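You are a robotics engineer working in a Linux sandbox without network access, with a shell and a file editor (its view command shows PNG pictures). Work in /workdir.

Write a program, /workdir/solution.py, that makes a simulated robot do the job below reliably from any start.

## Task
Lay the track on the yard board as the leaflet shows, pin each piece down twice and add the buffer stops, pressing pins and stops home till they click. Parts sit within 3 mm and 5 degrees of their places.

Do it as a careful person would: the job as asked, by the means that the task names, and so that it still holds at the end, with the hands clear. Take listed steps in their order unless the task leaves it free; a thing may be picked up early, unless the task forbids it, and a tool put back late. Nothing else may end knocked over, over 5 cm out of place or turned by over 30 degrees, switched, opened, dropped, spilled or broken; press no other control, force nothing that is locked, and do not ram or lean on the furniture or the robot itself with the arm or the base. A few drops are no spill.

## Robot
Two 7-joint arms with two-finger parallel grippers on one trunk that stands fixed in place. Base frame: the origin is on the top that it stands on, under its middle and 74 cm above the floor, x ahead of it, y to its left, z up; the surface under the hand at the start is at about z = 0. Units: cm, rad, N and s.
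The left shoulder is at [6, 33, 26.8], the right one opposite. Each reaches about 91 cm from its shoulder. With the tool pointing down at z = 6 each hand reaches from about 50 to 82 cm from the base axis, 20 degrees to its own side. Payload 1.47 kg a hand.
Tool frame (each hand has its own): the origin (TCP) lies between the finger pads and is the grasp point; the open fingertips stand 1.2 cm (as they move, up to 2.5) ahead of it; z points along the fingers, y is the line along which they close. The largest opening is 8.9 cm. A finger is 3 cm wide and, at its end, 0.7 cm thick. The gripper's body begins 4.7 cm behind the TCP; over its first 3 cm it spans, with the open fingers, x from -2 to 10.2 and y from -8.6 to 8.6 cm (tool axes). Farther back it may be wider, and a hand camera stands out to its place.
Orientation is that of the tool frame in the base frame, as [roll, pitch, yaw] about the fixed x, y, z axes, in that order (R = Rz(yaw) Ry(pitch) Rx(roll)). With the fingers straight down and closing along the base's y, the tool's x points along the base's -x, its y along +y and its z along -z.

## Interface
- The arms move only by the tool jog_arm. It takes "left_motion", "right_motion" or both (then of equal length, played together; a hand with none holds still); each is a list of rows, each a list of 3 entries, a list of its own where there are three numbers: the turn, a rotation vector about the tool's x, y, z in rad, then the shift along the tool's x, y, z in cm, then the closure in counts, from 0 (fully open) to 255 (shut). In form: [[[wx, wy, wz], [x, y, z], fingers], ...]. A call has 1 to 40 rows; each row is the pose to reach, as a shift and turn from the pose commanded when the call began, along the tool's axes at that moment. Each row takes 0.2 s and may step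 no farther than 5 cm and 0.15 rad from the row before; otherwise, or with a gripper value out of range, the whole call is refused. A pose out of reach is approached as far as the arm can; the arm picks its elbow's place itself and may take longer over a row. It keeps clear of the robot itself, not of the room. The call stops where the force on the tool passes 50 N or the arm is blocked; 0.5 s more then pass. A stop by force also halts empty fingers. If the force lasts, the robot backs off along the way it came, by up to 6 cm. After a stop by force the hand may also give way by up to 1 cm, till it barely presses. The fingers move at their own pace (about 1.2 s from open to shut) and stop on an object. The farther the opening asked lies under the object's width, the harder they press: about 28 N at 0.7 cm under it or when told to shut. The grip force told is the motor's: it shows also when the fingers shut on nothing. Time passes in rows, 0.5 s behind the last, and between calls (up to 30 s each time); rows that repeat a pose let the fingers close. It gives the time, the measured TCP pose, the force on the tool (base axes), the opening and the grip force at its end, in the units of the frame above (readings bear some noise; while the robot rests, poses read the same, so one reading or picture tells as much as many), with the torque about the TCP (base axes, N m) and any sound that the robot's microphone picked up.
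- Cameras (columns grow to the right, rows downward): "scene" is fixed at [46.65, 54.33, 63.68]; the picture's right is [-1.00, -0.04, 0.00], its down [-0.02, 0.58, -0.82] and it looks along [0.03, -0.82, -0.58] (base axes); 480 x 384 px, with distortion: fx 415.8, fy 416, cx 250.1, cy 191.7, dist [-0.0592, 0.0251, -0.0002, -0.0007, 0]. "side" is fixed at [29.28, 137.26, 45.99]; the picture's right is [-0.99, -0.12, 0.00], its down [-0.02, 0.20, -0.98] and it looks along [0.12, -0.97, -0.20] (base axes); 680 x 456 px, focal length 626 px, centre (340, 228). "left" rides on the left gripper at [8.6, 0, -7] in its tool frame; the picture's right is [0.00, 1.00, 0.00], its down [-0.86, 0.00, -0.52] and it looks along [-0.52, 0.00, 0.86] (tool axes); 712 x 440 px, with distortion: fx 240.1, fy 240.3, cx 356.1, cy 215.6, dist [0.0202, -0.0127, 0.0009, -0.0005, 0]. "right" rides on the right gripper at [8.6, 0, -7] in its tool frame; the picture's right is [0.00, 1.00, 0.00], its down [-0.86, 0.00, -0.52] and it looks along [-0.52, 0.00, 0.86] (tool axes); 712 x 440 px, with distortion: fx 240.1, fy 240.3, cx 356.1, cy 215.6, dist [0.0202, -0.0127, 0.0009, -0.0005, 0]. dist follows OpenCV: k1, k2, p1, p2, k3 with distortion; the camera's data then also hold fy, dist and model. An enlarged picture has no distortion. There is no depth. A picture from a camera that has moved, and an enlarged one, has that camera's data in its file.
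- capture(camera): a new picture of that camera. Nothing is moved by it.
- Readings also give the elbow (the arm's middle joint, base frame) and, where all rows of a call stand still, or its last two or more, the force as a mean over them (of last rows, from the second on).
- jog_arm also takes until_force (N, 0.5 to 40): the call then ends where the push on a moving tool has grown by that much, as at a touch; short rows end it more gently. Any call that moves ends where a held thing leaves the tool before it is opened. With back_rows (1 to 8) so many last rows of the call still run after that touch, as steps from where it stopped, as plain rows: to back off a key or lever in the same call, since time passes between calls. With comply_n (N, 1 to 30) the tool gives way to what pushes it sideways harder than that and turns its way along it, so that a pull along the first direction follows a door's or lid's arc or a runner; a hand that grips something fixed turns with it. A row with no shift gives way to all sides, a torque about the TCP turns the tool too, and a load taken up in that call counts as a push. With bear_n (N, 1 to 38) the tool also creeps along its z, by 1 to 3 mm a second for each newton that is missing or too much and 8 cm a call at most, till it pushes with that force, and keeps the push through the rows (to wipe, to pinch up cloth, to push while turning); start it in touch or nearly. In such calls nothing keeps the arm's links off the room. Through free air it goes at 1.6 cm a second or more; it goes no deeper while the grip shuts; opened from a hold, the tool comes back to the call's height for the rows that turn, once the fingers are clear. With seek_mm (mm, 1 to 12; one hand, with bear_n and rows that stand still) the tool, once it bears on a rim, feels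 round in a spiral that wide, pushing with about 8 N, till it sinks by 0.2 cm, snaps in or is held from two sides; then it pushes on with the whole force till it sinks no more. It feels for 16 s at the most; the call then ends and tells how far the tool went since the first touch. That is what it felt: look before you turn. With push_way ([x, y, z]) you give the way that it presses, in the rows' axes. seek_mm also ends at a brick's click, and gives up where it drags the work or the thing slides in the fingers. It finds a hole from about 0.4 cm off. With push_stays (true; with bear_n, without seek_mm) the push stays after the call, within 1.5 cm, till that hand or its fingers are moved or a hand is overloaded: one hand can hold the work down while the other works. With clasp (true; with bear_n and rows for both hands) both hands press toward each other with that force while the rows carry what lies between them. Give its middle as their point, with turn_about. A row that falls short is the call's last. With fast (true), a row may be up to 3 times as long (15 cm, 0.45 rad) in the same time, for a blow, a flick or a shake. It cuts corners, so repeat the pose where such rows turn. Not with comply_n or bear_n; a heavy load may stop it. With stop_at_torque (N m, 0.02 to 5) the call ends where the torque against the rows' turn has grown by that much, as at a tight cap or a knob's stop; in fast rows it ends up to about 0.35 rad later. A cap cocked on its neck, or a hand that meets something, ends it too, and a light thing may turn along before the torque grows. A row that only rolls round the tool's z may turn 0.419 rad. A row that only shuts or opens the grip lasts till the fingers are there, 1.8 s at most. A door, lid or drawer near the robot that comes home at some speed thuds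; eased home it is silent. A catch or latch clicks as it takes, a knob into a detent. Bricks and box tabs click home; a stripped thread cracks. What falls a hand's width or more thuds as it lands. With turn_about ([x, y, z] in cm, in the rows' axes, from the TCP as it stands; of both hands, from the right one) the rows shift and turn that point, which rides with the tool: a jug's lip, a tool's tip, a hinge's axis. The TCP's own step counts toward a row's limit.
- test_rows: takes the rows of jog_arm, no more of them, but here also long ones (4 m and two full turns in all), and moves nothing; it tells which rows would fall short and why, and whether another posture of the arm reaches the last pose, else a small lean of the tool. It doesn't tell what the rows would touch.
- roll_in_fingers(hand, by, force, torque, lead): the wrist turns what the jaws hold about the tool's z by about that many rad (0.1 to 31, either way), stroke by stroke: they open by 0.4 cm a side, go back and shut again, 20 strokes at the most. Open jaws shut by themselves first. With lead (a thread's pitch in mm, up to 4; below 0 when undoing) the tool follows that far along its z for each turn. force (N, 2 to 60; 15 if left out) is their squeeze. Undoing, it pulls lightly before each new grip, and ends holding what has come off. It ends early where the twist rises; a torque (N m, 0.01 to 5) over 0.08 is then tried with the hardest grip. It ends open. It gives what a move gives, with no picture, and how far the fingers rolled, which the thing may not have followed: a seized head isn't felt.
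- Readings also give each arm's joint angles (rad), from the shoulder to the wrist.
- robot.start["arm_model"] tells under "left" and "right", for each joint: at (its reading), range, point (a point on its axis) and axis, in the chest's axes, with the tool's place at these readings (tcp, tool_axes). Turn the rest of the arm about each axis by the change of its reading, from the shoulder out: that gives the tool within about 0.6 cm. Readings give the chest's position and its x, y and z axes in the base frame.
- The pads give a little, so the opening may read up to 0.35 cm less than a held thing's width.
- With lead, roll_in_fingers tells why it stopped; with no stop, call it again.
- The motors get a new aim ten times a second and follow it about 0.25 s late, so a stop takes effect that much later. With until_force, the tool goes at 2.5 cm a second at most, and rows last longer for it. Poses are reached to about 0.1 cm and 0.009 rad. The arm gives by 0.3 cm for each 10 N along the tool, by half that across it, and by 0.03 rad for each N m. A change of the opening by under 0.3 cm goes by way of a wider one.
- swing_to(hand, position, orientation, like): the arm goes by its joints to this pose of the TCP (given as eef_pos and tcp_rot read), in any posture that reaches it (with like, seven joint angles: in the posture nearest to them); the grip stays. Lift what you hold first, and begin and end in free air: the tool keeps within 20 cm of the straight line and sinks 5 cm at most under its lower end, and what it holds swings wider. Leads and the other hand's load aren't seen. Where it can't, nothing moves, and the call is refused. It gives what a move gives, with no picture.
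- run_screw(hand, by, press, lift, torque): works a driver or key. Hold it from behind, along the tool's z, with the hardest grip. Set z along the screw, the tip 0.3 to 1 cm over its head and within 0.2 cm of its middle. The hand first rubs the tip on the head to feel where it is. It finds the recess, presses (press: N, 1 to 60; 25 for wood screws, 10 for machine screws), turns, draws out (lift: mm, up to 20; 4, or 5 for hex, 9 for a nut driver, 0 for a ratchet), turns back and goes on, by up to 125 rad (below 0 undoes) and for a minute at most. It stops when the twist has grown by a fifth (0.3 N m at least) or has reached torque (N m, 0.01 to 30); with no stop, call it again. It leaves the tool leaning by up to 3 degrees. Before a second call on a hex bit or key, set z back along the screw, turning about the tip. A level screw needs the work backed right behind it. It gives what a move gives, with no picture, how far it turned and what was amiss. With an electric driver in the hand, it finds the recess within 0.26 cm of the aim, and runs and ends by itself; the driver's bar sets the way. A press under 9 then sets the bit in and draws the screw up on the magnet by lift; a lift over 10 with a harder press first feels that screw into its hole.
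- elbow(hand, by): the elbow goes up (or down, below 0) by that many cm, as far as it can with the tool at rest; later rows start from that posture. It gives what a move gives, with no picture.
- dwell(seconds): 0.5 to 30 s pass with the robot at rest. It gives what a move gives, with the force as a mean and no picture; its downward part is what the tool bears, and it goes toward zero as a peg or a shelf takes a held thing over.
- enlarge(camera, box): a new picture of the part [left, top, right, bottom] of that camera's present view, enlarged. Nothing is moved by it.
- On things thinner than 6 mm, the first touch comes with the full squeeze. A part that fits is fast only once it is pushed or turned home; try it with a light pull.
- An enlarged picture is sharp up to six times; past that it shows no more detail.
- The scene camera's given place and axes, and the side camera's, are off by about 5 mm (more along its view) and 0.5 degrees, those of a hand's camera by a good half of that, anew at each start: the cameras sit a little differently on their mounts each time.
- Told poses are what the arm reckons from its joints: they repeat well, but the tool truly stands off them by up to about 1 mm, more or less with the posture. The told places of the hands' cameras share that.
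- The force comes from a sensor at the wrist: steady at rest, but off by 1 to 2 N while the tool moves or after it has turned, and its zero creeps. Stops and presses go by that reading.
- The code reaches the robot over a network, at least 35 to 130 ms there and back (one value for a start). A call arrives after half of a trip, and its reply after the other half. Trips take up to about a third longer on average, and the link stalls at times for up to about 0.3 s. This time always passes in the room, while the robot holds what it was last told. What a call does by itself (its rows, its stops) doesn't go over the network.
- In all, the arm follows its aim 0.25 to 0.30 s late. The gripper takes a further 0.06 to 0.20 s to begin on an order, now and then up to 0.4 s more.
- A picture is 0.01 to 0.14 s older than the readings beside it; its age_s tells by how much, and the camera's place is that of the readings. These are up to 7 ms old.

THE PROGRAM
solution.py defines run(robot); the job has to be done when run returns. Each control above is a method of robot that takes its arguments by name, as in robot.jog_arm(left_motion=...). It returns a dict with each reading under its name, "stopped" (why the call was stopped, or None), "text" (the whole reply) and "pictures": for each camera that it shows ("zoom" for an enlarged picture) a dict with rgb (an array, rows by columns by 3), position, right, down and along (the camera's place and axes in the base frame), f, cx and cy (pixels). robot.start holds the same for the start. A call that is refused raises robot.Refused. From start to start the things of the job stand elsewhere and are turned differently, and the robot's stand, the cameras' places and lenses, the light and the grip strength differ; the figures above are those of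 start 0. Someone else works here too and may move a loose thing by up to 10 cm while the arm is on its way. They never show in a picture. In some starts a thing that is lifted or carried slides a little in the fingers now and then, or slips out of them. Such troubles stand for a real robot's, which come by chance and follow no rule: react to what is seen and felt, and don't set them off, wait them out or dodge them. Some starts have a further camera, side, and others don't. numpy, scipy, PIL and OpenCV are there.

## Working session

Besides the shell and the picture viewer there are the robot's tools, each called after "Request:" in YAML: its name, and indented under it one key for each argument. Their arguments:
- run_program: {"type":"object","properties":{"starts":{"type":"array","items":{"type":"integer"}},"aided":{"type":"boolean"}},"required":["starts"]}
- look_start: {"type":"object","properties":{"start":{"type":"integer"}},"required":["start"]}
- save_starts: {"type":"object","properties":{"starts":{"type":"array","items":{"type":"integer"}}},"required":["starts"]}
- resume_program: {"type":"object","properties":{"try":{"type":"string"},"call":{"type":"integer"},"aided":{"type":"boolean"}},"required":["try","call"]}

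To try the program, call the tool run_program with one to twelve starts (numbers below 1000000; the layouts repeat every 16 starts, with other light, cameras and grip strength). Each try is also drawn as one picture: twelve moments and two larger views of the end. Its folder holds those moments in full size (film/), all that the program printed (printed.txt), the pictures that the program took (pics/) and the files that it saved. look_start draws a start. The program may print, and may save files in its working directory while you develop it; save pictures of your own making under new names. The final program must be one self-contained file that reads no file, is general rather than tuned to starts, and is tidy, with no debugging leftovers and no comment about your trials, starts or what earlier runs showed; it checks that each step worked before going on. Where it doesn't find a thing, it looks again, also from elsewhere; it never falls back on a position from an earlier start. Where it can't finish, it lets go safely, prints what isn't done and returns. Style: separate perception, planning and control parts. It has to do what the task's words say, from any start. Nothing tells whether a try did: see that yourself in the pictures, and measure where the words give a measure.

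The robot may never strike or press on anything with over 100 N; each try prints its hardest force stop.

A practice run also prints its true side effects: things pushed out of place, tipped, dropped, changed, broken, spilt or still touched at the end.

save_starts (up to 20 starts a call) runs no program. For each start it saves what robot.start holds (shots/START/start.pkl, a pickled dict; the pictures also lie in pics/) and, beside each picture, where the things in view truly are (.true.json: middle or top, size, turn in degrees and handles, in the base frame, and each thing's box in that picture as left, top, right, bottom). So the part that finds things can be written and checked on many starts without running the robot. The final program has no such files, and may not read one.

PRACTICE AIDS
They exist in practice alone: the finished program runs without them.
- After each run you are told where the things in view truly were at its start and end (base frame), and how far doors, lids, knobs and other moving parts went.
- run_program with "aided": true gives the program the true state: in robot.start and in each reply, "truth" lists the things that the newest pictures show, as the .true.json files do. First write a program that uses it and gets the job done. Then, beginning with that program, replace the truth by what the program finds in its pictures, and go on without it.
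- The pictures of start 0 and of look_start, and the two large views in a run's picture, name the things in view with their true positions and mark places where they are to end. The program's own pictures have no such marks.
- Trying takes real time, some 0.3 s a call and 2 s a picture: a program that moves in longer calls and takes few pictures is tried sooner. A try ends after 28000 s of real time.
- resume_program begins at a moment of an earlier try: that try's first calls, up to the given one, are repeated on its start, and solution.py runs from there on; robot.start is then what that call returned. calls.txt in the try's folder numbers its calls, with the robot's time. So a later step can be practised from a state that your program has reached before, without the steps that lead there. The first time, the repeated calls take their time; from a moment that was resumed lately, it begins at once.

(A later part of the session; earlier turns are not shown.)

```bash
cd /workdir && cat src/e0_hand.py src/e1_scout.py
```

```text
# ======================================================================================
# Control
# ======================================================================================

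class Link:
    """The line to the robot. It keeps the newest readings, counts clicks and notes where the hands were at a pop."""

    def __init__(self, robot):
        self.robot = robot
        self.readings = dict(robot.start)
        self.clicks, self.pops = 0, []

    def call(self, name, **arguments):
        try:
            reply = getattr(self.robot, name)(**arguments)
        except self.robot.Refused as refusal:
            raise Refusal(f"{name} was refused: {refusal}") from None
        self.readings.update(reply)
        heard = " ".join(line for line in reply["text"].splitlines() if line.startswith("heard"))
        self.clicks += "snap" in heard or "click" in heard
        if "pop" in heard:
            self.pops += [np.array(self.readings[f"{side}_eef_pos"]) for side in ("left", "right")]
        return reply


class Hand:
    """One arm with its gripper and its camera."""

    def __init__(self, link, side):
        start = link.robot.start
        self.link, self.side, self.other = link, side, None
        self.load, self.held_width = None, 0.0
        self.planner = Planner(ArmModel(start, side))
        self.lens = View(start["pictures"][side])
        self.mount, self.reading_offsets = TOLD_MOUNT, []
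        self.aim = self.tool
        self.asked_opening = self.opening

    def reading(self, name):
        return np.array(self.link.readings[f"{self.side}_{name}"], float)

    @property
    def tool(self):
        return pose(self.reading("eef_pos"), Rotation.from_euler("xyz", self.reading("tcp_rot")).as_matrix())

    @property
    def posture(self):
        return self.reading("joint angles")

    @property
    def opening(self):
        return float(self.reading("grip_width"))

    @property
    def force(self):
        return self.reading("force")

    @property
    def is_free(self):
        return self.load is None

    def spheres(self):
        centres, radii = arm_spheres(self.planner.model, self.posture, self.opening)
        return centres[0], radii

    def look(self, point=None, radius=None):
        """A view with the arm at rest: the whole picture, or enlarged to show that radius round a point."""
        for _ in range(3):
            before, picture = self.tool, self.picture(point, radius)
            self.refresh_pose(camera_frame(picture) @ inv(TOLD_MOUNT))
            if pose_gap(before, self.tool)[0] < 0.15:
                break
        return View(picture, self.tool, self.mount, self.opening)

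    def picture(self, point, radius):
        if point is None:
            return self.link.call("capture", camera=self.side)["pictures"][self.side]
        lens = self.lens
        lens.frame = self.tool @ self.mount
        size = np.array([lens.width, lens.height])
        half = size * np.clip(radius * lens.scale(point) / lens.height, 1 / 12, 0.49)
        middle = np.clip(lens.project(point), half, size - half)
        box = [int(round(edge)) for edge in (*(middle - half), *(middle + half))]
        return self.link.call("enlarge", camera=self.side, box=box)["pictures"]["zoom"]

    def refresh_pose(self, told):
        """Take the tool's pose from a picture's data, which are newer than the readings but have their own zero."""
        self.reading_offsets.append(self.tool[:3, 3] - told[:3, 3])
        self.link.readings[f"{self.side}_eef_pos"] = told[:3, 3] + np.median(self.reading_offsets, axis=0)
        self.link.readings[f"{self.side}_tcp_rot"] = Rotation.from_matrix(told[:3, :3]).as_euler("xyz")

    def move(self, *targets, step=3.0, wait=0, **options):
        """Go through the poses in straight lines, step cm a row, and stand still for wait more rows."""
        counts = int(round(255 * np.clip(1 - self.asked_opening / FULL_OPENING, 0, 1)))
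        rows, last = [], self.aim
        for target in targets or [self.aim]:
            length, angle = pose_gap(last, target)
            count = int(max(1, np.ceil(length / step), np.ceil(angle / 0.12)))
            change = inv(last) @ target
            for share in np.arange(1, count + 1) / count:
                row = inv(self.aim) @ last @ pose(share * change[:3, 3], rot(share * rotvec(change[:3, :3])))
                rows.append([rotvec(row[:3, :3]).tolist(), row[:3, 3].tolist(), counts])
            last = target
        reply = self.link.call("jog_arm", **{self.side + "_motion": rows + rows[-1:] * wait}, **options)
        fell_short = "out of reach" in reply["text"]
        self.aim = self.tool if reply["stopped"] or fell_short or "bear_n" in options else last
        self.check_grip()
        if fell_short or (reply["stopped"] and not options):
            raise Trouble(f"the {self.side} hand did not get there: {reply['stopped'] or 'out of reach'}")
        return reply

    def grip(self, opening):
        self.asked_opening = opening
        self.move(wait=1)
        return self.opening

    def settle(self, *targets):
        """Go through the poses, and at the last take out what the joints' play leaves over."""
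        if pose_gap(self.aim, targets[-1])[0] > 0.01:
            self.move(*targets)
        points = [fingertip(self.opening) * EZ] if self.load is None else self.load.corners()
        for _ in range(2):
            error = inv(self.tool) @ targets[-1]
            if norm((apply(error, points) - points) * (1, 1, 0.5)).max() < 0.07:
                break
            self.move(self.aim @ nudge(0.8 * np.r_[error[:3, 3], rotvec(error[:3, :3])]))

    def shift(self, *offsets, **options):
        """Move by these offsets from the present aim, one after the other."""
        return self.move(*(pose(offset) @ self.aim for offset in offsets), **options)

    def lower(self, depth, step=0.2, force=4.0):
        """Go down that far or until the hand meets something, and tell whether it did."""
        return bool(self.shift(-depth * EZ, step=max(step, depth / 38), until_force=force)["stopped"])

    def press(self, force):
        """Push straight down until that force is met, then let up; tell how far the tool sank."""
        top = self.tool[2, 3]
        self.shift((1.5 + force / 6) * self.planner.model.pressing_way(self.posture), step=0.25, until_force=force)
        return top - self.tool[2, 3]

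    def bear_down(self, force):
        """From a touch, aim so much deeper that the yielding arm keeps pressing with about that force."""
        way, wanted = self.planner.model.pressing_way(self.posture), self.force[2] + force
        for _ in range(3):
            self.shift(way * min((wanted - self.force[2]) / 20, 1.0), step=0.25, wait=2)

    def ease(self, slack):
        """Give way to the force beyond that reading but for a light push down, so as not to pull at a seated part."""
        self.shift(0.025 * np.clip(self.force - slack, -8, 8) - 0.14 * EZ)

    def rise(self):
        """Go straight up until the fingers and what they hold are over everything on the table."""
        height = CARRY_HEIGHT - lowest_point(self.aim, self.opening, self.load)
        if height > 0.2:
            self.shift(min(height, 1.5) * EZ / 2, min(height, 1.5) * EZ, height * EZ, step=1.6)

    def check_grip(self):
        """Make sure that the fingers still hold their load."""
        if self.load is not None and self.opening < max(0.5 * self.held_width, self.held_width - 0.95):
            lost, self.load = self.load.moved(self.tool), None
            with contextlib.suppress(Trouble):
                self.grip(self.held_width + 1.5)
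            raise Trouble(f"the {self.side} hand lost the {lost.kind}", lost.middle)

    def take(self, part, grasp):
        """Shut the fingers on a part, which they centre between them; its pose is then kept in the tool frame."""
        width = self.grip(0)
        if abs(width - grasp.width) > (0.55 * grasp.width if grasp.name in ("needle", "move") else 0.45):
            self.grip(max(grasp.opening, width + 0.5))
            raise Trouble(f"the {self.side} hand missed the {part.kind}")
        error = inv(self.tool) @ grasp.tool
        kept = nudge(np.r_[error[:3, 3] * (1, 0, grasp.name != "rails"), rotvec(error[:3, :3]) * EY])
        self.load, self.held_width = part.moved(kept @ inv(grasp.tool)), width

    def let_go(self, room=1.2):
        """Open the fingers, and return the part as it was left."""
        part, self.load = self.load.moved(self.tool), None
        self.grip(self.opening + room)
        return part

    def strains(self, chains, opening=None):
        """How hard each chain of poses is for the arm; infinite where it cannot follow it."""
        strains = np.full(len(chains), np.inf)
        for strain, number, _ in self.planner.options(chains, self.posture, opening or self.opening)[::-1]:
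            strains[number] = strain
        return strains

    def efforts(self, grasps, relief):
        """What each grasp would cost this hand in all; infinite where it has no room or no reach."""
        efforts = np.array([grasp.cost + tightness(grasp, relief) for grasp in grasps], float)
        fit = np.flatnonzero(np.isfinite(efforts))
        if len(fit):
            efforts[fit] += self.strains([approach(grasps[k].tool, grasps[k].opening) for k in fit], grasps[0].opening)
        return efforts

    def travel(self, chains, costs=None, may_ask_room=True):
        """Swing to the first pose of the best of these chains of poses, and return that chain's number."""
        options = self.planner.options(chains, self.posture, self.opening)
        if costs is not None:
            options = sorted((one for one in options if np.isfinite(costs[one[1]])), key=lambda one: one[0] + costs[one[1]])
        for tries in (2, 12):
            for _, number, goal in options[:tries]:
                if self.planner.clearance(goal, self.opening, self.other.spheres())[0] > 0.3 and self.get_to(goal):
                    return number
            if options and may_ask_room and self.other.is_free:
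                self.other.make_room()
        raise Trouble(f"the {self.side} arm finds no clear way")

    def get_to(self, goal):
        """Swing to that posture, planning anew wherever the arm ends a leg in another posture than was asked.

        Tells whether it got there.
        """
        load, route = None if self.load is None else self.load.corners(), []
        try:
            for _ in range(10):
                route = route or self.planner.route(self.posture, goal, self.opening, self.other.spheres(), load)
                if not route:
                    break
                self.swing(route[0])
                if len(route) == 1:
                    return True
                route = route[1:] if np.abs(self.posture - route[0]).max() < 0.08 else []
        except Refusal:
            self.planner.refused.append(goal)
        return False

    def make_room(self):
        """Get out of the other arm's way; if that one shuts this one in, it goes to its own side first."""
        try:
            self.go_aside()
        except Trouble:
            self.other.go_aside()
            self.go_aside()

    def go_aside(self):
        place = self.planner.model.shoulder * LEVEL + ((32, 2, 20) if self.side == "left" else (48, -14, 20))
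        if norm(self.tool[:3, 3] - place) > 1:
            self.travel([[pose(place, pointing_down(yaw))] for yaw in compass(8)], may_ask_room=False)

    def claim(self, point, radius):
        """Have the other arm leave the space over that spot."""
        centres, radii = self.other.spheres()
        if self.other.is_free and (norm((centres - point)[:, :2]) - radii)[4:].min() < radius:
            self.other.make_room()

    def swing(self, posture):
        target = self.planner.model.forward(posture)[0][0]
        reply = self.link.call("swing_to", hand=self.side, position=target[:3, 3].tolist(), like=posture.tolist(),
                               orientation=Rotation.from_matrix(target[:3, :3]).as_euler("xyz").tolist())
        self.aim = self.tool if reply["stopped"] else target
        self.check_grip()
        if reply["stopped"]:
            raise Trouble(f"the {self.side} arm's swing ended early: {reply['stopped']}")


# Rows along the table in which to search: the distance from the board's middle, the radius of each
# sight, and the side (along, aside) to look from.
SEARCH_ROWS = [(-23, 13, (0, -1)), (-12, 14, (0, 0)), (2, 13, (0, 0)), (-23, 13, (0, 1)), (-8, 13, (0, -1)),
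               (-20, 13, (1, 0)), (-20, 13, (-1, 0)), (-5, 13, (1, 0)), (-5, 13, (-1, 0))]


class Scout:
    """Takes the hands' cameras where they are needed, and keeps the scene up to date."""

    def __init__(self, left, right):
        self.left, self.right = left, right
        self.scene = Scene()
        self.last_eyes, self.poor_eyes = [], collections.deque(maxlen=8)

    def get_bearings(self, pictures):
        """Find the board and the cameras' true places, then look over the table until the whole kit has shown."""
        def all_there():
            return not collections.Counter(step.kind for step in STEPS) - collections.Counter(part.kind for part in scene.loose)

        scene = self.scene
        self.spot_board(pictures)
        self.calibrate(self.left)
        self.left.make_room()
        self.calibrate(self.right)
        self.measure_board()
        for along in (-32, -6, 20, 46):
            with contextlib.suppress(Trouble):
                self.observe(Sight(apply(scene.bench, (along, -13, 1)), 20, bearing(scene.bench[:3, 0])))
        self.search(all_there, SEARCH_ROWS[:3])
        scene.note_beds()

    def set_board(self, board, bench):
        self.scene.board = board
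        self.scene.bench = board if board[:3, 0] @ bench[:3, 0] > 0 else board @ turn(np.pi * EZ)
        self.left.planner.room = self.right.planner.room = ROBOT_STAND + room_behind(self.scene.bench)

    def spot_board(self, pictures):
        """Find the board roughly in the first pictures; failing that, turn the hands' cameras and look again."""
        hands = self.left, self.right
        views = [View(pictures["scene"])] + [View(pictures[hand.side], hand.tool, hand.mount, hand.opening) for hand in hands]
        for twist in (-0.5, 1.0, -0.5, None):
            board, score = max((match_board(view, 45 * EX, 80, 0.4, compass(144)) for view in views), key=lambda one: one[1])
            if score > 0.42:
                return self.set_board(board, bench_frame(views, board))
            for hand in hands if twist else ():
                hand.move(raised(hand.aim, 2) @ turn(twist * EZ))
                views.append(hand.look())
        raise Trouble("the yard board is not to be seen")

    def measure_board(self):
        scene = self.scene
        for aside, radius in ((0, 19), (-5, 22), (2, 16)):
            sight = Sight(apply(scene.bench, (0, aside, BOARD_TOP)), radius, bearing(scene.bench[:3, 0]))
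            board = find_board(self.stereo([self.right], sight), scene.board)
            if board is not None:
                return self.set_board(board, scene.bench)
        raise Trouble("the holes in the yard board are not to be seen")

    def calibrate(self, hand):
        """Find how the hand's camera sits on its mount, from the fingers against a plain background."""
        bench, twists = self.scene.bench, np.array([0, 20, -20, 45, -45]) * DEG
        for along, aside in ((16, -46), (24, -36), (14, -26), (30, -48), (18, -12), (36, -20)):
            place = apply(bench, (along, aside, 22))
            with contextlib.suppress(Trouble):
                hand.travel([[pose(place, pointing_down(bearing(-bench[:3, 1]) + twist, 22 * DEG))] for twist in twists],
                            3 * np.abs(twists))
                views = []
                for opening in (2.0, FULL_OPENING):
                    hand.grip(opening)
                    views.append(hand.look(apply(hand.tool, 1.5 * EZ), 1.8 + 0.35 * opening))
                hand.mount = mount_from_fingers(views, hand.mount)
                break
        hand.grip(3.0)

    def stereo(self, hands, sight, nearby=()):
        """Two views that give the sight, by whichever of the hands gets there best."""
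        best = (np.inf,)
        for lean in np.array([0, 20, 35]) * DEG:
            for rank, hand in enumerate(hands):
                if best[0] > 2 + 5 * lean + 2 * rank:
                    pairs, costs = stereo_choices(sight, hand.mount, hand.planner.room, nearby, lean, self.poor_eyes)
                    cost = np.min(hand.strains(pairs) + costs, initial=np.inf) + 2 * rank
                    best = min(best, (cost, hand, pairs, costs), key=lambda choice: choice[0])
        if not np.isfinite(best[0]):
            raise Trouble("no camera gets a view of that spot")
        _, hand, pairs, costs = best
        hand.claim(sight.point, sight.radius + 14)
        second = pairs[hand.travel(pairs, costs)][1]
        views = [hand.look(sight.point, sight.radius)]
        hand.move(second, step=4.5)
        views.append(hand.look(sight.point, sight.radius))
        self.last_eyes = [view.eye for view in views]
        return views

    def observe(self, sight, hand=None, without=None):
        """Take in the sight, with that hand if it can, and return the loose parts that show."""
        hand = hand or self.right
        nearby = [box for box in self.scene.boxes(without) if 0 < box.distance(sight.point) < 5 and sight.radius < 8]
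        views = self.stereo([one for one in (hand, hand.other) if one.is_free], sight, nearby)
        return self.scene.update(views, sight.point, sight.radius)

    def survey(self, spot):
        """Look over the table round that spot."""
        self.observe(Sight(spot * LEVEL + EZ, 15, bearing(self.scene.bench[:3, 0])))

    def inspect(self, part, hand=None):
        """The part as it shows from close by. If it is gone, its surroundings are looked over."""
        if part.kind in ROADS:
            sight = Sight(part.middle, 10, bearing(part.frame[:3, 0]))
        elif part.kind == "stop" and part.frame[2, 2] < 0.7:
            sight = Sight(part.middle, 5, bearing(part.frame[:3, 1]), unit(part.frame[:3, 2] * LEVEL))
        else:
            sight = Sight(part.middle, 5)
        seen = [one for one in self.observe(sight, hand, part) if one.kind == part.kind]
        nearest = min(seen, key=lambda one: norm(one.middle - part.middle), default=None)
        if nearest is not None and norm(nearest.middle - part.middle) < 2.5:
            return nearest
        self.scene.forget(part)
        self.poor_eyes += self.last_eyes
        raise Trouble(f"the {part.kind} is not where it was", part.middle)

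    def measure_place(self, step):
        """Find from close by where the holes or the socket of that step are; covered ones count as they were known."""
        scene, is_piece = self.scene, step in PIECES
        marks = apply(step.frame, rings_of(step.kind) * LEVEL if is_piece else [PEG_LENGTH * EZ])
        guesses = apply(scene.board, marks)
        radius, across = (10, bearing(scene.goal(step).frame[:3, 0])) if is_piece else (6, None)
        views = self.stereo([self.right, self.left], Sight(guesses.mean(axis=0), radius, across))
        scene.update(views, guesses.mean(axis=0), radius)
        seen = [find_in_both(views, find_hole if is_piece else find_socket, guess) for guess in guesses]
        cover = [box for part in scene.loose for box in part.boxes()]
        if any(place is None for place in seen) or distance_to(cover, guesses).min() < 1:
            return
        if is_piece:
            scene.measured.update(dict.fromkeys([step] + pins_of(step), flat_fit(marks, seen, 0)))
        else:
            scene.follow(guesses[0], seen[0])

    def search(self, is_found, rows):
        """Look at unclear things and along these rows, until is_found() holds."""
        scene = self.scene
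        for aside, radius, (x, y) in rows:
            across, side = bearing(scene.bench[:3, abs(x)]), scene.bench[:3, :3] @ (x, y, 0)
            sights = [Sight(point, 5, across, side) for point in scene.doubts[:4]]
            sights += [Sight(apply(scene.bench, (along, aside, 1)), radius, across, side) for along in (20, 38, 56, 2, -16, -34)]
            for sight in sights:
                if is_found():
                    return
                with contextlib.suppress(Trouble):
                    self.observe(sight)

    def find(self, kind):
        """The loose parts of that kind; if none is known, the table is searched until one shows."""
        def known():
            return [part for part in self.scene.loose if part.kind == kind]

        self.search(known, SEARCH_ROWS)
        if not known():
            raise Trouble(f"no loose {kind} is to be seen")
        return known()
```

```bash
cd /workdir && cat src/e2_handle.py src/f_job.py
```

```text
CORK_PULL = 12
Way = collections.namedtuple("Way", "cost part hand grasps efforts")


class Handler:
    """Picks up loose parts, passes them from hand to hand and sets them down."""

    def __init__(self, scout):
        self.scout, self.scene, self.left, self.right = scout, scout.scene, scout.left, scout.right
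        self.pinning_hand = self.right
        self.tried, self.used_spots = [], []

    def relief(self, without=None):
        return Relief(self.scene.bench, self.scene.boxes(without))

    def failures(self, part):
        """The grasps that have failed where this part lies; None stands for a time when there was none to try."""
        return [grasp for place, grasp in self.tried if norm(place - part.middle) < 1.5]

    def forget_failures(self, part):
        self.tried = [(place, grasp) for place, grasp in self.tried if norm(place - part.middle) >= 1.5]

    def plan(self, part, grasps, hands, goal=None):
        """The cheapest way for one of the hands to take the part, and to bring it to the goal if there is one."""
        relief, failures, ways = self.relief(part), self.failures(part), []
        for hand in hands:
            efforts = hand.efforts(grasps, relief) + [6 * sum(alike(grasp, one) for one in failures) for grasp in grasps]
            if goal is not None:
                efforts += np.min([hand.efforts([grasp._replace(tool=place @ inv(part.frame) @ grasp.tool, cost=0,
                                                                opening=grasp.width + 0.7) for grasp in grasps], relief)
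                                   for place in places_of(goal)], axis=0)
            best = [k for k in np.argsort(efforts)[:24] if np.isfinite(efforts[k])]
            ways.append(Way(efforts.min(initial=np.inf), part, hand, [grasps[k] for k in best], efforts[best]))
        return min(ways, key=lambda way: way.cost)

    def pick(self, way):
        """Go to a part, take it by the best grasp that the arm finds a way to, and lift it."""
        hand, part = way.hand, way.part
        self.tried.append((part.middle, way.grasps[0]))
        hand.claim(part.middle, 14)
        grasp = way.grasps[hand.travel([approach(grasp.tool, grasp.opening) for grasp in way.grasps], way.efforts)]
        self.tried.pop()
        self.reach(hand, part, grasp)
        hand.take(part, grasp)
        self.scene.forget(part)
        inward = way_inward(part, self.scene.bench, self.relief()) if part.kind == "pin" else []
        if inward:
            hand.shift(*inward, step=1.6)
        hand.rise()
        self.forget_failures(part)

    def reach(self, hand, part, grasp):
        """From straight over the grasp, bring the open fingers down round the part; at rails, till they touch."""
        is_first_try = not self.failures(part)
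        self.tried.append((part.middle, grasp))
        hand.asked_opening = grasp.opening
        depth = max(part.corners()[:, 2].max() + 0.4 - lowest_point(grasp.tool, grasp.opening), 0.5)
        if hand.lower(hand.aim[2, 3] - grasp.tool[2, 3] - depth, step=0.5, force=6):
            raise Trouble(f"something is in the way over the {part.kind}", part.middle)
        hand.settle(raised(grasp.tool, depth))
        view = hand.look(part.middle, 12 if part.kind in ROADS else 3.5)
        if not shows(view, part, 0.5 if is_first_try else 0.15, self.scene.boxes(part)):
            raise Trouble(f"the {part.kind} has been moved", part.middle)
        if hand.lower(depth + 0.6 * (grasp.name == "rails")):
            hand.shift(0.06 * EZ)
            if hand.tool[2, 3] > grasp.tool[2, 3] + 0.35:
                raise Trouble(f"the fingers do not get down round the {part.kind}", part.middle)

    def setting_choices(self, hand):
        """Tool poses at which to set the load down, with costs: a track piece near its place, others on a free spot."""
        scene, relief, load = self.scene, self.relief(), hand.load
        if load.kind in ROADS:
            goal = scene.goal(next(step for step in scene.open_steps() if step.kind == load.kind))
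            return [pose(1.5 * goal.frame[:3, 0]) @ place @ inv(load.frame) for place in places_of(goal)], None
        shoulders = [one.planner.model.shoulder for one in (self.left, self.right)]
        spots = free_spots(scene, relief, 3.8, shoulders) or free_spots(scene, relief, 2.6, shoulders)
        tools, costs = setting_poses(load, hand.opening, spots, relief)
        parts = [load.moved(tool) for tool in tools]
        costs = np.add(costs, [3 * sum(norm(part.middle - spot) < 2 for spot in self.used_spots[-3:]) for part in parts])
        if load.kind == "pin":
            grasps = [needle_grasps(lying(part))[0] for part in parts]
            costs += np.minimum(self.pinning_hand.other.strains([approach(one.tool, one.opening) for one in grasps]), 20)
        return tools, costs

    def put_down(self, hand):
        tools, costs = self.setting_choices(hand)
        tool = tools[hand.travel([approach(tool, hand.opening, hand.load) for tool in tools], costs)]
        if not hand.lower(hand.aim[2, 3] - tool[2, 3] - 1, step=0.4):
            hand.lower(1.05, step=0.12, force=3)
        part = hand.let_go()
        self.scene.loose.append(lying(part) if part.kind == "pin" else part)
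        self.used_spots.append(part.middle)
        hand.rise()

    def move_aside(self, part, may_clear=True):
        """Bring a small part to a free spot. If it is hemmed in, move a neighbour of it instead, or push it clear."""
        grasps = head_grasps(part, self.relief(part)) if part.kind == "pin" else stop_grasps(part)
        way = self.plan(part, grasps, [self.left, self.right])
        if way.grasps and len(self.failures(part)) % 4 < 3:
            self.pick(way)
            self.put_down(way.hand)
        elif may_clear and neighbours(part, self.scene.small_parts(), 3.5):
            self.clear_round(part, 3.5)
        else:
            self.push_clear(part)

    def push_clear(self, part):
        chains, costs = pushing_chains(part, self.scene.bench, self.relief(part))
        costs += [2 * sum(norm(chain[1][:3, 3] - spot) < 0.05 for spot in self.used_spots) for chain in chains]
        self.tried.append((part.middle, None))
        if not chains:
            raise Trouble(f"the fingers find no room at the {part.kind}")
        hand = min((self.left, self.right), key=lambda one: np.min(one.strains(chains) + costs))
        hand.claim(part.middle, 14)
        hand.grip(0)
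        over, start, end = chains[hand.travel(chains, costs)]
        self.used_spots.append(start[:3, 3])
        if not hand.lower(over[2, 3] - start[2, 3], step=0.25, force=3) or hand.tool[2, 3] < start[2, 3] + 0.2:
            stroke = end[:3, 3] - start[:3, 3]
            hand.shift(stroke, step=0.25, until_force=3)
            hand.shift(-0.3 * unit(stroke))
        hand.rise()
        self.scout.survey(part.middle)

    def drag_clear(self, piece, hand):
        """With the fingertips on its rails, draw a hemmed-in piece away from the board and part of the way back.

        That leaves a gap on both sides, for the loose trays give way.
        """
        scene, spot = self.scene, apply(piece.frame, road(ROADS[piece.kind][0], 0.5) + TRACK_HEIGHT * EZ)
        outward = np.sign(apply(inv(scene.bench), spot)[1]) * scene.bench[:3, 1]
        tools = touching_poses(spot, bearing(piece.frame[:3, 0]) + compass(2))
        self.tried.append((piece.middle, None))
        hand.claim(spot, 14)
        hand.grip(0)
        tool = tools[hand.travel([approach(tool, 0) for tool in tools])]
        if hand.lower(hand.aim[2, 3] - tool[2, 3] + 0.6, force=2.5):
            hand.shift(3.4 * outward, 1.3 * outward, step=0.15, bear_n=4)
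            self.forget_failures(piece)
            if spot[2] < BOARD_TOP + 0.3:
                scene.beds = [pose(2.5 * outward) @ bed for bed in scene.beds]
        hand.rise()
        for place in [spot] if scene.tray is None else [spot, scene.tray[:3, 3]]:
            self.scout.survey(place)

    def clear_round(self, part, gap):
        """Move aside one of the small parts that lie within that gap of this one."""
        near = neighbours(part, self.scene.small_parts(), gap)
        blocker = min(near, key=lambda other: len(self.failures(other)), default=None)
        if blocker is None:
            self.tried.append((part.middle, None))
            raise Trouble(f"no hand can get at the {part.kind}")
        self.move_aside(self.scout.inspect(blocker), may_clear=False)

    def plan_pin(self, pin):
        """The way to take a pin without setting it down again; it has no grasps if there is none."""
        if self.scene.in_cork(pin):
            return Way(26 + 3 * len(self.failures(pin)), pin, self.right, [], [])
        if top_grasps(pin):
            way = self.plan(pin, top_grasps(pin), [self.pinning_hand])
        else:
            way = self.plan(pin, needle_grasps(pin), [self.pinning_hand.other])
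        return way if way.cost < 13 else way._replace(cost=20 + 3 * len(self.failures(pin)), grasps=[])

    def fetch_pin(self, pins, hand):
        """Work toward having one of the pins in that hand, needle down; an awkward one is first laid out."""
        self.pinning_hand = hand
        easiest = min(map(self.plan_pin, pins), key=lambda way: way.cost)
        way = self.plan_pin(self.scout.inspect(easiest.part, easiest.hand))
        if self.scene.in_cork(way.part):
            self.pull_from_cork(way.part)
        elif not way.grasps:
            self.move_aside(way.part)
        else:
            self.pick(way)
            if way.hand is not hand:
                self.hand_over(way.hand, hand)

    def hand_over(self, giver, taker):
        """Pass the pin that one hand holds by its needle to the other, which takes it by its head."""
        offers, costs = offering_poses(giver.load, self.scene.bench, giver.side)
        taker.asked_opening = 2 * HEAD_RADIUS + 1.6
        costs = costs + taker.strains([taking_poses(offer @ giver.load.frame, offer) for offer in offers])
        giver.travel([[offer] for offer in offers], costs)
        pin = giver.load.moved(giver.tool)
        poses = taking_poses(pin.frame, giver.tool)
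        taker.travel([poses])
        first_view = taker.look(pin.middle, 3)
        taker.move(poses[1], step=4.5)
        pin = find_held_pin([first_view, taker.look(pin.middle, 3)], pin)
        way_in, tool = taking_poses(pin.frame, giver.tool)[2:]
        try:
            taker.settle(backed(way_in, 2), way_in)
            if taker.shift(tool[:3, 3] - way_in[:3, 3], step=0.35, until_force=4)["stopped"]:
                raise Trouble(f"the {taker.side} hand meets something as it takes the pin")
            taker.take(pin, Grasp("top", tool, 2 * HEAD_RADIUS, taker.asked_opening, 0))
            giver.let_go(1.8)
        finally:
            taker.move(backed(taker.aim, 5), step=1.5)
        giver.make_room()

    def pull_from_cork(self, pin):
        """Draw a pin out of the cork with the right hand while the left one holds the tray down, and lay it out."""
        left, right = self.left, self.right
        self.scout.survey(self.scene.tray[:3, 3])
        pin = self.scout.inspect(pin)
        way = self.plan(pin, top_grasps(pin, min(pin.middle[2] - CORK_TOP - 0.15, 2.0)), [right])
        holds, costs = holding_poses(self.scene, self.relief(), pin)
        self.tried.append((pin.middle, None))
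        if not way.grasps or not holds:
            return self.clear_round(pin, 8)
        chains = [[backed(raised(hold, 2), 7), raised(hold, 2), hold] for hold in holds]
        clashes = np.array([[0 if hands_fit(hold, grasp) else np.inf for hold in holds] for grasp in way.grasps])
        left.make_room()
        left.grip(0)
        right.grip(way.grasps[0].opening)
        best = right.travel([approach(grasp.tool, grasp.opening) for grasp in way.grasps],
                            way.efforts + (clashes + costs + left.strains(chains)).min(axis=1))
        chain = chains[left.travel(chains, costs + clashes[best], may_ask_room=False)]
        try:
            left.move(chain[1], step=1.5)
            if not left.lower(2.6) or left.tool[2, 3] > chain[2][2, 3] + 0.5:
                raise Trouble("the left hand does not find the tray", pin.middle)
            left.bear_down(26)
            self.reach(right, pin, way.grasps[best])
            self.tug(right, pin, way.grasps[best])
        finally:
            left.move(chain[1], chain[0], step=1.5)
        left.make_room()
        self.put_down(right)
        self.scout.survey(self.scene.tray[:3, 3])

    def tug(self, hand, pin, grasp):
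        """Ease a pin out by a light, lasting pull. It creeps in the fingers too, so they take a new hold now and then."""
        low = hand.aim
        for _ in range(6):
            slack, pull = hand.force[2], 0
            hand.take(pin, grasp)
            for _ in range(24):
                hand.shift(min((CORK_PULL - pull) / 25, 0.35) * EZ, step=0.1, wait=30 if pull > 2.5 else 2)
                pull, risen = slack - hand.force[2], hand.tool[2, 3] - low[2, 3]
                if risen > 2.6 and pull < 2.5:
                    self.scene.forget(pin)
                    return hand.rise()
                if risen > 1.1 and pull > 2.5:
                    break
            hand.shift(-pull / 25 * EZ, step=0.1)
            hand.let_go()
            hand.move(low, step=0.6, until_force=6)
        raise Trouble("the pin does not come out of the cork", pin.middle)


# ======================================================================================
# The job
# ======================================================================================

FEELING_FORCE, PRESSING_FORCE = 12, 22
TRIES_PER_STEP = 16
SETBACKS = (Trouble, ValueError, IndexError, cv2.error)


class Job:
    """Works through the leaflet's steps, and repeats each until it is seen or heard to be done."""

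    def __init__(self, robot):
        self.link = Link(robot)
        self.left, self.right = Hand(self.link, "left"), Hand(self.link, "right")
        self.left.other, self.right.other = self.right, self.left
        self.scout = Scout(self.left, self.right)
        self.handler, self.scene = Handler(self.scout), self.scout.scene
        self.tries = collections.Counter()

    def open_steps(self):
        while self.link.pops:
            self.scene.loosen(self.link.pops.pop())
        return self.scene.open_steps()

    def work(self):
        self.scout.get_bearings(self.link.robot.start["pictures"])
        while self.open_steps():
            step = self.open_steps()[0]
            self.tries[step] += 1
            if self.tries[step] > TRIES_PER_STEP:
                raise Trouble(f"the {step.kind} does not go into its place")
            try:
                self.attempt(step)
                if not self.open_steps():
                    self.review()
            except SETBACKS as setback:
                self.recover(getattr(setback, "spot", None))
                if self.tries[step] % 4 == 0:
                    self.stand_clear()

    def attempt(self, step):
        """Work toward that step. A pin or a stop that stands in its place is pressed, but now and then set anew."""
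        standing = self.scene.standing_in(self.scene.goal(step))
        if standing and self.tries[step] % 5:
            self.press_home(self.scene.goal(step))
            self.scene.forget(standing)
            self.scene.done.append(step)
        else:
            {"pin": self.pin_down, "stop": self.add_stop}.get(step.kind, self.lay_piece)(step)

    def recover(self, spot=None):
        """After a setback: get both hands up and empty, and look over the spot where things may have changed."""
        for hand in (self.right, self.left):
            with contextlib.suppress(*SETBACKS):
                hand.rise()
        for hand in (self.right, self.left):
            with contextlib.suppress(*SETBACKS):
                if hand.load is not None:
                    self.handler.put_down(hand)
            with contextlib.suppress(*SETBACKS):
                hand.rise()
        if spot is not None:
            with contextlib.suppress(*SETBACKS):
                self.scout.survey(spot)

    def review(self):
        """Look over the finished board; a step that no longer shows as done is opened again."""
        for along in (-18, 0, 18):
            self.scout.observe(Sight(apply(self.scene.board, (along, 0, 3)), 11, bearing(self.scene.board[:3, 0])))

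    def stand_clear(self):
        self.recover()
        for hand in (self.left, self.right):
            with contextlib.suppress(*SETBACKS):
                hand.make_room()

    def hand_for(self, chains):
        """The right hand, unless the left one follows one of these chains of poses far more easily."""
        return self.left if self.left.strains(chains, 1.2).min() + 4 < self.right.strains(chains, 1.2).min() else self.right

    def lay_piece(self, step):
        scene, hand = self.scene, self.right
        self.scout.measure_place(step)
        goal = scene.goal(step)
        if neighbours(goal, scene.small_parts(), 0.5):
            return self.handler.clear_round(goal, 0.5)
        piece = self.scout.inspect(min(self.scout.find(step.kind), key=lambda part: norm(part.middle - goal.middle)))
        if self.open_steps()[0] is not step:
            return
        if ring_error(piece, goal) > 0.2:
            way = self.handler.plan(piece, piece_grasps(piece), [hand], goal)
            if len(self.handler.failures(piece)) % 3 == 2:
                return self.handler.drag_clear(piece, hand)
            if not way.grasps:
                return self.make_way(piece, goal)
            self.handler.pick(way)
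            piece = self.scout.inspect(self.set_piece(hand, goal))
        if ring_error(piece, goal) <= 0.2:
            scene.forget(piece)
            scene.done.append(step)

    def make_way(self, piece, goal):
        """Make room for the fingers, where the piece is to go or where it lies."""
        handler = self.handler
        if handler.plan(piece, piece_grasps(piece), [self.right]).grasps:
            handler.clear_round(goal, 3.5)
        elif any(not handler.failures(part) for part in neighbours(piece, self.scene.small_parts(), 2)):
            handler.clear_round(piece, 2)
        else:
            handler.drag_clear(piece, self.right)

    def set_piece(self, hand, goal):
        """Bring the held piece down between the shoulders of its road, end to end with the track before it."""
        places = places_of(goal)
        tools = [place @ inv(hand.load.frame) for place in places]
        relief = self.handler.relief()
        place = places[hand.travel([approach(tool, hand.opening, hand.load) for tool in tools],
                                   [min(tightness(Grasp("fit", tool, hand.opening, hand.opening + 0.7, 0), relief), 50)
                                    for tool in tools])]
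        ahead = 0.25 * goal.frame[:3, 0]
        for height in (1.6, 0.45):
            held = hand.load.moved(hand.tool)
            views = [hand.look(ring, 2) for ring in apply(held.frame, rings_of(held.kind))]
            hand.load = find_held_piece(views, held).moved(inv(hand.tool))
            target = pose(ahead + height * EZ) @ place @ inv(hand.load.frame)
            over = raised(target, hand.aim[2, 3] - target[2, 3])
            if hand.move(over, target, step=0.35, until_force=5)["stopped"]:
                raise Trouble(f"the {goal.kind} meets something over its place")
        hand.settle(pose(-ahead) @ target)
        hand.lower(0.6, step=0.12)
        piece = hand.let_go(0.8)
        self.scene.loose.append(piece)
        hand.rise()
        return piece

    def pin_down(self, step):
        """Put a pin into that hole; one that lies in the way is used first."""
        goal = self.scene.goal(step)
        near = neighbours(goal, self.scene.small_parts(), 1.8)[:1]
        if near and near[0].kind != "pin":
            return self.handler.clear_round(goal, 1.8)
        held = Part("pin", pose((fingertip(2 * HEAD_RADIUS) - HEAD_GRIP) * EZ))
        hand = self.hand_for(pinning_chains(held, apply(goal.frame, HEAD_HALF * EZ)))
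        self.handler.fetch_pin(near or self.scout.find("pin"), hand)
        if not hand.is_free:
            if not self.insert_pin(hand, goal):
                self.press_home(goal)
            self.scene.done.append(step)

    def insert_pin(self, hand, goal):
        """Feel the held pin through its ring into the hole, press it and let go; tell whether it clicked."""
        def shows_slid():
            held = hand.load.moved(hand.tool)
            return abs(pin_slide(hand.look(held.middle, 2), held.frame)) > 0.2

        over_hole = apply(goal.frame, HEAD_HALF * EZ)
        chains = pinning_chains(hand.load, over_hole)
        _, over, tool = chains[hand.travel(chains)]
        may_have_slid = shows_slid()
        ring = find_ring(hand.look(over_hole, 1.6), over_hole, 0.6)
        if ring is None:
            raise Trouble("the ring is not over its hole", over_hole)
        self.scene.follow(over_hole, (over_hole + ring) / 2)
        way = [pose(ring - over_hole) @ over]
        if may_have_slid:
            hand.move(way.pop())
            if shows_slid():
                raise Trouble("the pin has slid in the fingers")
        for offset in search_offsets(tool[:3, 0], 0.27):
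            hand.settle(*way, pose(ring - over_hole + offset + 0.4 * EZ) @ tool)
            if not hand.lower(0.4 + 0.6, step=0.14, force=3.5) or hand.tool[2, 3] < tool[2, 3] - 0.4:
                return self.push_in(hand, pose((ring - over_hole) / 2 + offset - RING_HEIGHT * EZ) @ tool, 0.2)
            way = [raised(hand.aim, 0.6)]
        raise Trouble("the needle does not find the ring")

    def push_in(self, hand, tool, spacing):
        """Press at spots round this pose, in which the load touches the board, until it sinks; then let go of it.

        Tells whether it clicked.
        """
        clicks = self.link.clicks
        for offset in search_offsets(tool[:3, 0], spacing):
            hand.move(pose(offset + 0.3 * EZ) @ tool)
            slack = hand.force
            hand.press(3)
            if hand.press(FEELING_FORCE) > 0.17 or self.link.clicks > clicks:
                if self.link.clicks == clicks:
                    hand.press(PRESSING_FORCE)
                hand.ease(slack)
                hand.let_go()
                hand.rise()
                return self.link.clicks > clicks
            hand.shift(0.4 * EZ)
        raise Trouble(f"the {hand.load.kind} does not find its hole")

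    def press_home(self, goal):
        """Press on a pin or a stop that stands in its place with shut fingertips, until it sits."""
        spot = apply(goal.frame, (-HEAD_HALF if goal.kind == "pin" else STOP_BALLAST[0, 2]) * EZ)
        tools = touching_poses(spot, bearing(goal.frame[:3, 1]) + compass(8 if goal.kind == "pin" else 2))
        chains = [approach(raised(tool, 0.7), 0) for tool in tools]
        hand = self.hand_for(chains)
        hand.claim(spot, 14)
        hand.grip(0)
        tool = tools[hand.travel(chains)]
        clicks = self.link.clicks
        hand.lower(hand.aim[2, 3] - tool[2, 3] + 0.2, step=0.15)
        hand.press(PRESSING_FORCE)
        seated = self.link.clicks > clicks or abs(hand.tool[2, 3] - tool[2, 3]) < 0.2
        hand.rise()
        if not seated:
            raise Trouble(f"the {goal.kind} does not go home", spot)

    def add_stop(self, step):
        scene, handler, hands = self.scene, self.handler, [self.right, self.left]
        self.scout.measure_place(step)
        goal = scene.goal(step)

        def plan(stop):
            return handler.plan(stop, [grasp for grasp in stop_grasps(stop) if grasp.name == "fit"], hands, goal)

        if neighbours(goal, scene.loose, 0.5):
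            return handler.clear_round(goal, 0.5)
        easiest = min(map(plan, self.scout.find("stop")), key=lambda way: way.cost)
        way = plan(self.scout.inspect(easiest.part, easiest.hand))
        if not way.grasps:
            return handler.move_aside(way.part)
        handler.pick(way)
        hand = way.hand
        tool = raised(goal.frame, PEG_LENGTH) @ inv(hand.load.frame)
        hand.claim(goal.middle, 14)
        hand.travel([approach(tool, hand.opening, hand.load)])
        held = hand.load.moved(hand.tool)
        if not shows(hand.look(held.middle, 3), held, 0.65):
            raise Trouble("the stop has slid in the fingers")
        if hand.lower(hand.aim[2, 3] - tool[2, 3] - 0.7, step=0.4, force=5):
            raise Trouble("the stop meets something over its socket")
        if not self.push_in(hand, tool, 0.25):
            self.press_home(goal)
        scene.done.append(step)


def run(robot):
    job = Job(robot)
    try:
        job.work()
    except SETBACKS as setback:
        print("Giving up:", setback)
    job.stand_clear()
    left_over = collections.Counter(step.kind for step in job.open_steps())
    print("Not done: " + ", ".join(f"{count} x {kind}" for kind, count in left_over.items()) if left_over else "Done.")
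```

```bash
cd /workdir && cp -r src src_bak_ctx7 && awk 'length>120 {print FILENAME":"FNR": "length": "$0}' src/*.py; cat ed.py; cat chk.py; cat exp/dbg.py | head -120
```

```text
src/b_parts.py:93: 122:     return [Box(flat_pose(*road(bend, share), bend * CURVE_ANGLE * share), (-half, -width / 2, 0), (half, width / 2, top))
src/b_parts.py:94: 127:             for share in np.arange(1, 8, 2) / 8 for width, top in ((TRACK_WIDTH, SLEEPER_HEIGHT), (RAILS_WIDTH, TRACK_HEIGHT))]
src/b_parts.py:100: 121: BLOCKS["stop"] = [Box(pose(), (-1.5, -1.6, PEG_LENGTH), (1.2, 1.6, 2.85)), Box(pose(), (-0.5, -0.7, 0), (0.5, 0.7, 0.6))]
src/c2_red.py:189: 121:         offsets, rises = rising_edges(np.log(view.gray + 10), pixels, normals, int(reach * view.scale(guess[:3, 3])) + 1)
src/c2_red.py:191: 124:         edges.append((outline, apply(inv(guess), points[good]), (pixels + offsets[:, None] * normals)[good], normals[good]))
src/c2_red.py:229: 126:         shape &= silhouette(view, [BEAM[1::2]], part.frame) if seen_from_above else ~silhouette(view, [STOP_BODY], part.frame)
src/c2_red.py:230: 125:     return min(np.sum(shape & outline.mask) / max(np.sum(shape & (outline.mask | ~outline.covered)), 1), both / outline.area)
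src/c5_scene.py:102: 127:                      for part in self.loose if part.kind in ("straight", "curve") and abs(part.frame[2, 3] - BATTEN_TOP) < 0.4]
src/d2_grasp.py:62: 123:     sides, needle = [head[side * head[:, 1] > half - 0.03] for side in (1, -1)], needle[np.abs(needle[:, 1]) > half + 0.05]
src/d2_grasp.py:98: 122:             for side, tilt, offset, depth in itertools.product((-1, 1), (0, 25, 45, -25), (0, 0.8, -0.8), (0.5, 0, -0.4)):
src/d2_grasp.py:265: 125:     good = (relief.at(spots, size) < levels + 0.01) & (rim.min(axis=1) > levels - 0.01) & (np.abs(levels - BOARD_TOP) > 0.01)
src/d2_grasp.py:268: 122:     cost += 0.3 * np.maximum(0, 20 - norm(spots)) + 0.5 * levels + 0.04 * np.abs(apply(inv(scene.bench), spots)[:, 1] + 8)
src/d2_grasp.py:331: 130:     return [np.zeros(3)] + [spacing * heading(angle) for angle in angles] + [side * 2 * spacing * unit(first) for side in (1, -1)]
src/e0_hand.py:201: 124:             options = sorted((one for one in options if np.isfinite(costs[one[1]])), key=lambda one: one[0] + costs[one[1]])
src/e1_scout.py:18: 128:             return not collections.Counter(step.kind for step in STEPS) - collections.Counter(part.kind for part in scene.loose)
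src/e1_scout.py:40: 126:         views = [View(pictures["scene"])] + [View(pictures[hand.side], hand.tool, hand.mount, hand.opening) for hand in hands]
src/e1_scout.py:42: 125:             board, score = max((match_board(view, 45 * EX, 80, 0.4, compass(144)) for view in views), key=lambda one: one[1])
src/e1_scout.py:65: 121:                 hand.travel([[pose(place, pointing_down(bearing(-bench[:3, 1]) + twist, 22 * DEG))] for twist in twists],
src/e1_scout.py:145: 129:             sights += [Sight(apply(scene.bench, (along, aside, 1)), radius, across, side) for along in (20, 38, 56, 2, -16, -34)]
src/e2_handle.py:27: 121:             efforts = hand.efforts(grasps, relief) + [6 * sum(alike(grasp, one) for one in failures) for grasp in grasps]
src/e2_handle.py:79: 121:         costs = np.add(costs, [3 * sum(norm(part.middle - spot) < 2 for spot in self.used_spots[-3:]) for part in parts])
src/e2_handle.py:82: 121:             costs += np.minimum(self.pinning_hand.other.strains([approach(one.tool, one.opening) for one in grasps]), 20)
src/e2_handle.py:234: 122:         """Ease a pin out by a light, lasting pull. It creeps in the fingers too, so they take a new hold now and then."""
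src/f_job.py:80: 124:         return self.left if self.left.strains(chains, 1.2).min() + 4 < self.right.strains(chains, 1.2).min() else self.right
def sub(f,a,b,n=1):
    f=f if '/' in f else __import__('glob').glob('/workdir/src/'+f+'*')[0]
    s=open(f).read(); assert s.count(a)>=1,(f,a); assert n==0 or s.count(a)==1,('many',f,a); open(f,'w').write(s.replace(a,b))
def redef(f,name,new):
    """replace the def (function or method) of that name"""
    import ast,glob
    f=glob.glob('/workdir/src/'+f+'*')[0]; s=open(f).read(); L=s.split('\n')
    N=[n for n in ast.walk(ast.parse(s)) if isinstance(n,(ast.FunctionDef,ast.ClassDef)) and n.name==name]; assert len(N)==1,(name,len(N))
    n=N[0]; a=min([n.lineno]+[d.lineno for d in n.decorator_list])-1; b=n.end_lineno
    if not new.strip():
        while b<len(L)-1 and not L[b].strip() and (n.col_offset==0 or L[b+1].strip()): b+=1
        L[a:b]=[]
    else: L[a:b]=new.strip('\n').split('\n')
    open(f,'w').write('\n'.join(L))
import dis,builtins,types,os,sys
src=open('/workdir/solution.py').read(); os.makedirs('/tmp/chk',exist_ok=True); os.chdir('/tmp/chk')
code=compile(src,'solution.py','exec'); g={}; exec(code,g)
used=set(); attrs=set()
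def walk(c):
    for i in dis.get_instructions(c):
        if i.opname in('LOAD_GLOBAL','LOAD_NAME'): used.add(i.argval)
        if i.opname=='LOAD_ATTR': attrs.add(i.argval)
        if i.opname=='LOAD_GLOBAL' and i.argval not in g and not hasattr(builtins,i.argval): print('UNDEFINED',i.argval,c.co_name,i.positions.lineno)
    for k in c.co_consts:
        if isinstance(k,types.CodeType): walk(k)
walk(code)
if os.environ.get('UNUSED'):
    print('unused',[k for k in g if k not in used and not k.startswith('__')],[k+'.'+m for k,c in g.items() if isinstance(c,type) and c.__module__=='builtins' for m in vars(c) if m not in attrs and not m.startswith('__')])

import time,pickle,traceback,base64,zlib
np.set_printoptions(precision=2,suppress=True,linewidth=250)
LOG=open('log.txt','w')
def log(*a): print(*a,file=LOG,flush=True)
_call=Link.call
NCALL=[0]; HANDS={}; JOB=[]; RESUME=None; MAXCALL=2500; STOP_AFTER=None; NOTES=[]
class Halt(BaseException): pass
def _c(self,name,**k):
    if NCALL[0]>=MAXCALL: raise Halt()
    NCALL[0]+=1
    q0=self.readings.get('%s_joint angles'%k.get('hand'))
    try: r=_call(self,name,**k)
    except Trouble as e: log('#',NCALL[0],'REFUSED',e); NCALL[0]-=1; raise
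    h=k.get('hand') or k.get('camera') or ('left' if 'left_motion' in k else 'right')
    if name=='swing_to': print(NCALL[0],h,*q0,*np.round(k['like'],3),*r[h+'_joint angles'],file=open('swings.txt','a'))
    if name in('capture','enlarge'):
        p=r['pictures']['zoom' if name=='enlarge' else h]
        R=self.readings
        pickle.dump(dict(cam=h,pic={a:b for a,b in p.items() if a!='rgb'},sig=int(np.asarray(p['rgb'],np.int64).sum()),read={a:b for a,b in R.items() if a.startswith(('left_','right_'))},truth=r.get('truth'),mount=HANDS[h].mount if h in HANDS else None),open('v%04d.pkl'%NCALL[0],'wb'))
        log('#',NCALL[0],'pic',h[0])
    elif name!='test_rows':
        log('#',NCALL[0],name[:3],h[0],'t%.0f'%r['time'],uv(r[h+'_eef_pos']),'F',np.array(r[h+'_force']),'w',r[h+'_grip_width'],'uf' if 'until_force' in k else '',r['stopped'] or '',[l for l in r['text'].split('\n') if not l.startswith(('left_','right_','time','chest','stopped','hardest','stops so')) and 'joints allow' not in l and 'mean' not in l] or '')
    return r
Link.call=_c
def uv(p):
    B=JOB[0].scene.bench
    return np.array(p) if B is None else apply(inv(B),p)
def desc(p):
    if isinstance(p,Part):
        B=JOB[0].scene.bench; a=(p.frame[:3,2] if p.kind=='pin' else p.frame[:3,0])@B[:3,:3]
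        return '%s(%.2f,%.2f,%.2f|%.0f,%.0f%s)'%(p.kind,*uv(p.middle),bearing(a)/DEG,np.arcsin(np.clip(a[2],-1,1))/DEG,',r%.0f'%(np.arcsin(p.frame[2,1])/DEG) if p.kind in ROADS and abs(p.frame[2,1])>.01 else '')
    if isinstance(p,Sight): return '%s r%d'%(uv(p.point).round(1),p.radius)
    if isinstance(p,Hand): return p.side
    if isinstance(p,Way): return 'Way(%.1f %s %s %s)'%(p.cost,desc(p.part),p.hand.side,[(g.name,round(g.opening,1),round(g.cost,1)) for g in p.grasps[:1]])
    if isinstance(p,(float,int,bool,np.floating,np.bool_)): return '%.2f'%p
    if isinstance(p,np.ndarray) and p.shape==(3,): return str(uv(p))
    if p is None: return 'None'
    return ''
def wrap(owner,name,before=True):
    f=owner[name] if isinstance(owner,dict) else getattr(owner,name)
    def g(*a,**k):
        if before: log('>',name,*map(desc,a))
        try: r=f(*a,**k)
        except Exception as e:
            if not hasattr(e,'told'):
                e.told=1; log('!!',NCALL[0],name,e if isinstance(e,Trouble) else traceback.format_exc()); NOTES.append('%d:%s'%(NCALL[0],str(e)[:60]))
            raise
        if not before: log('=',name,*map(desc,a),'->',desc(r))
        return r
    if isinstance(owner,dict): owner[name]=g
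    else: setattr(owner,name,g)
for _o,_ns in ((Scout,'calibrate inspect observe measure_place find get_bearings'),(Handler,'pick put_down move_aside clear_round push_clear drag_clear hand_over pull_from_cork tug'),(Job,'set_piece insert_pin push_in press_home recover review attempt stand_clear')):
    for _n in _ns.split():
        if hasattr(_o,_n): wrap(_o,_n)
for _n in 'find_held_pin find_held_piece pin_slide ring_error find_in_both mount_from_fingers'.split(): wrap(globals(),_n,False)
_upd=Scene.update
def _u(self,views,centre,radius):
    t=time.process_time(); n=len(self.done); r=_upd(self,views,centre,radius)
    log('PAIR',NCALL[0]-2,NCALL[0],'x',np.round(centre,2).tolist(),radius,'cpu%.1f'%(time.process_time()-t),*map(desc,r),'doubts',*[uv(d) for d in self.doubts],'tray' if self.tray is not None else 'NOTRAY','UNDONE' if len(self.done)<n else '')
    return r
Scene.update=_u
def _pack(job):
    sc=job.scene; P=lambda p:None if p is None else (p.kind,p.frame)
    return dict(n=NCALL[0],start=JOB[1],scene={k:v for k,v in vars(sc).items() if k not in('loose','done','measured')},loose=[P(p) for p in sc.loose],done=[STEPS.index(s) for s in sc.done],measured={STEPS.index(s):v for s,v in sc.measured.items()},
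        hands={s:dict({k:v for k,v in vars(h).items() if k not in('link','other','planner','lens','load')},load=P(h.load)) for s,h in HANDS.items()})
_att=Job.attempt
def _a(self,step):
    if STOP_AFTER is not None and STEPS.index(step)>STOP_AFTER: raise Halt()
    log('STEP',STEPS.index(step),'call',NCALL[0]); pickle.dump(_pack(self),open('s%04d.pkl'%NCALL[0],'wb')); return _att(self,step)
Job.attempt=_a
_ini=Job.__init__
def _i(self,robot):
    st=pickle.loads(zlib.decompress(base64.b64decode(RESUME))) if RESUME else None
    now=dict(robot.start)
    if st:
        robot.start.update(st['start']); robot.start['pictures']={h:dict(p,rgb=np.zeros((440,712,3))) for h,p in st['start']['pictures'].items()}
    _ini(self,robot); HANDS.update(left=self.left,right=self.right)
    s0={k:v for k,v in robot.start.items() if k not in('text','truth')}; s0['pictures']={h:{a:b for a,b in p.items() if a!='rgb'} for h,p in s0['pictures'].items()}
    JOB[:]=[self,s0]
    if st:
        self.link.readings.update(now); sc=self.scene; vars(sc).update(st['scene']); NCALL[0]=st['n']
        sc.loose=[Part(*p) for p in st['loose']]; sc.done=[STEPS[k] for k in st['done']]; sc.measured={STEPS[k]:v for k,v in st['measured'].items()}; self.handler.tried=[]
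        for s,h in HANDS.items(): vars(h).update(st['hands'][s]); h.load=h.load and Part(*h.load)
        self.scout.set_board(sc.board,sc.bench); self.scout.get_bearings=lambda p:None
Job.__init__=_i
_run=run
def run(robot):
    try: _run(robot)
    except Halt: print('halted')
    except Exception: log(traceback.format_exc()); print(traceback.format_exc()[-600:])
    print(NCALL[0],'calls',len(NOTES),'troubles')
```

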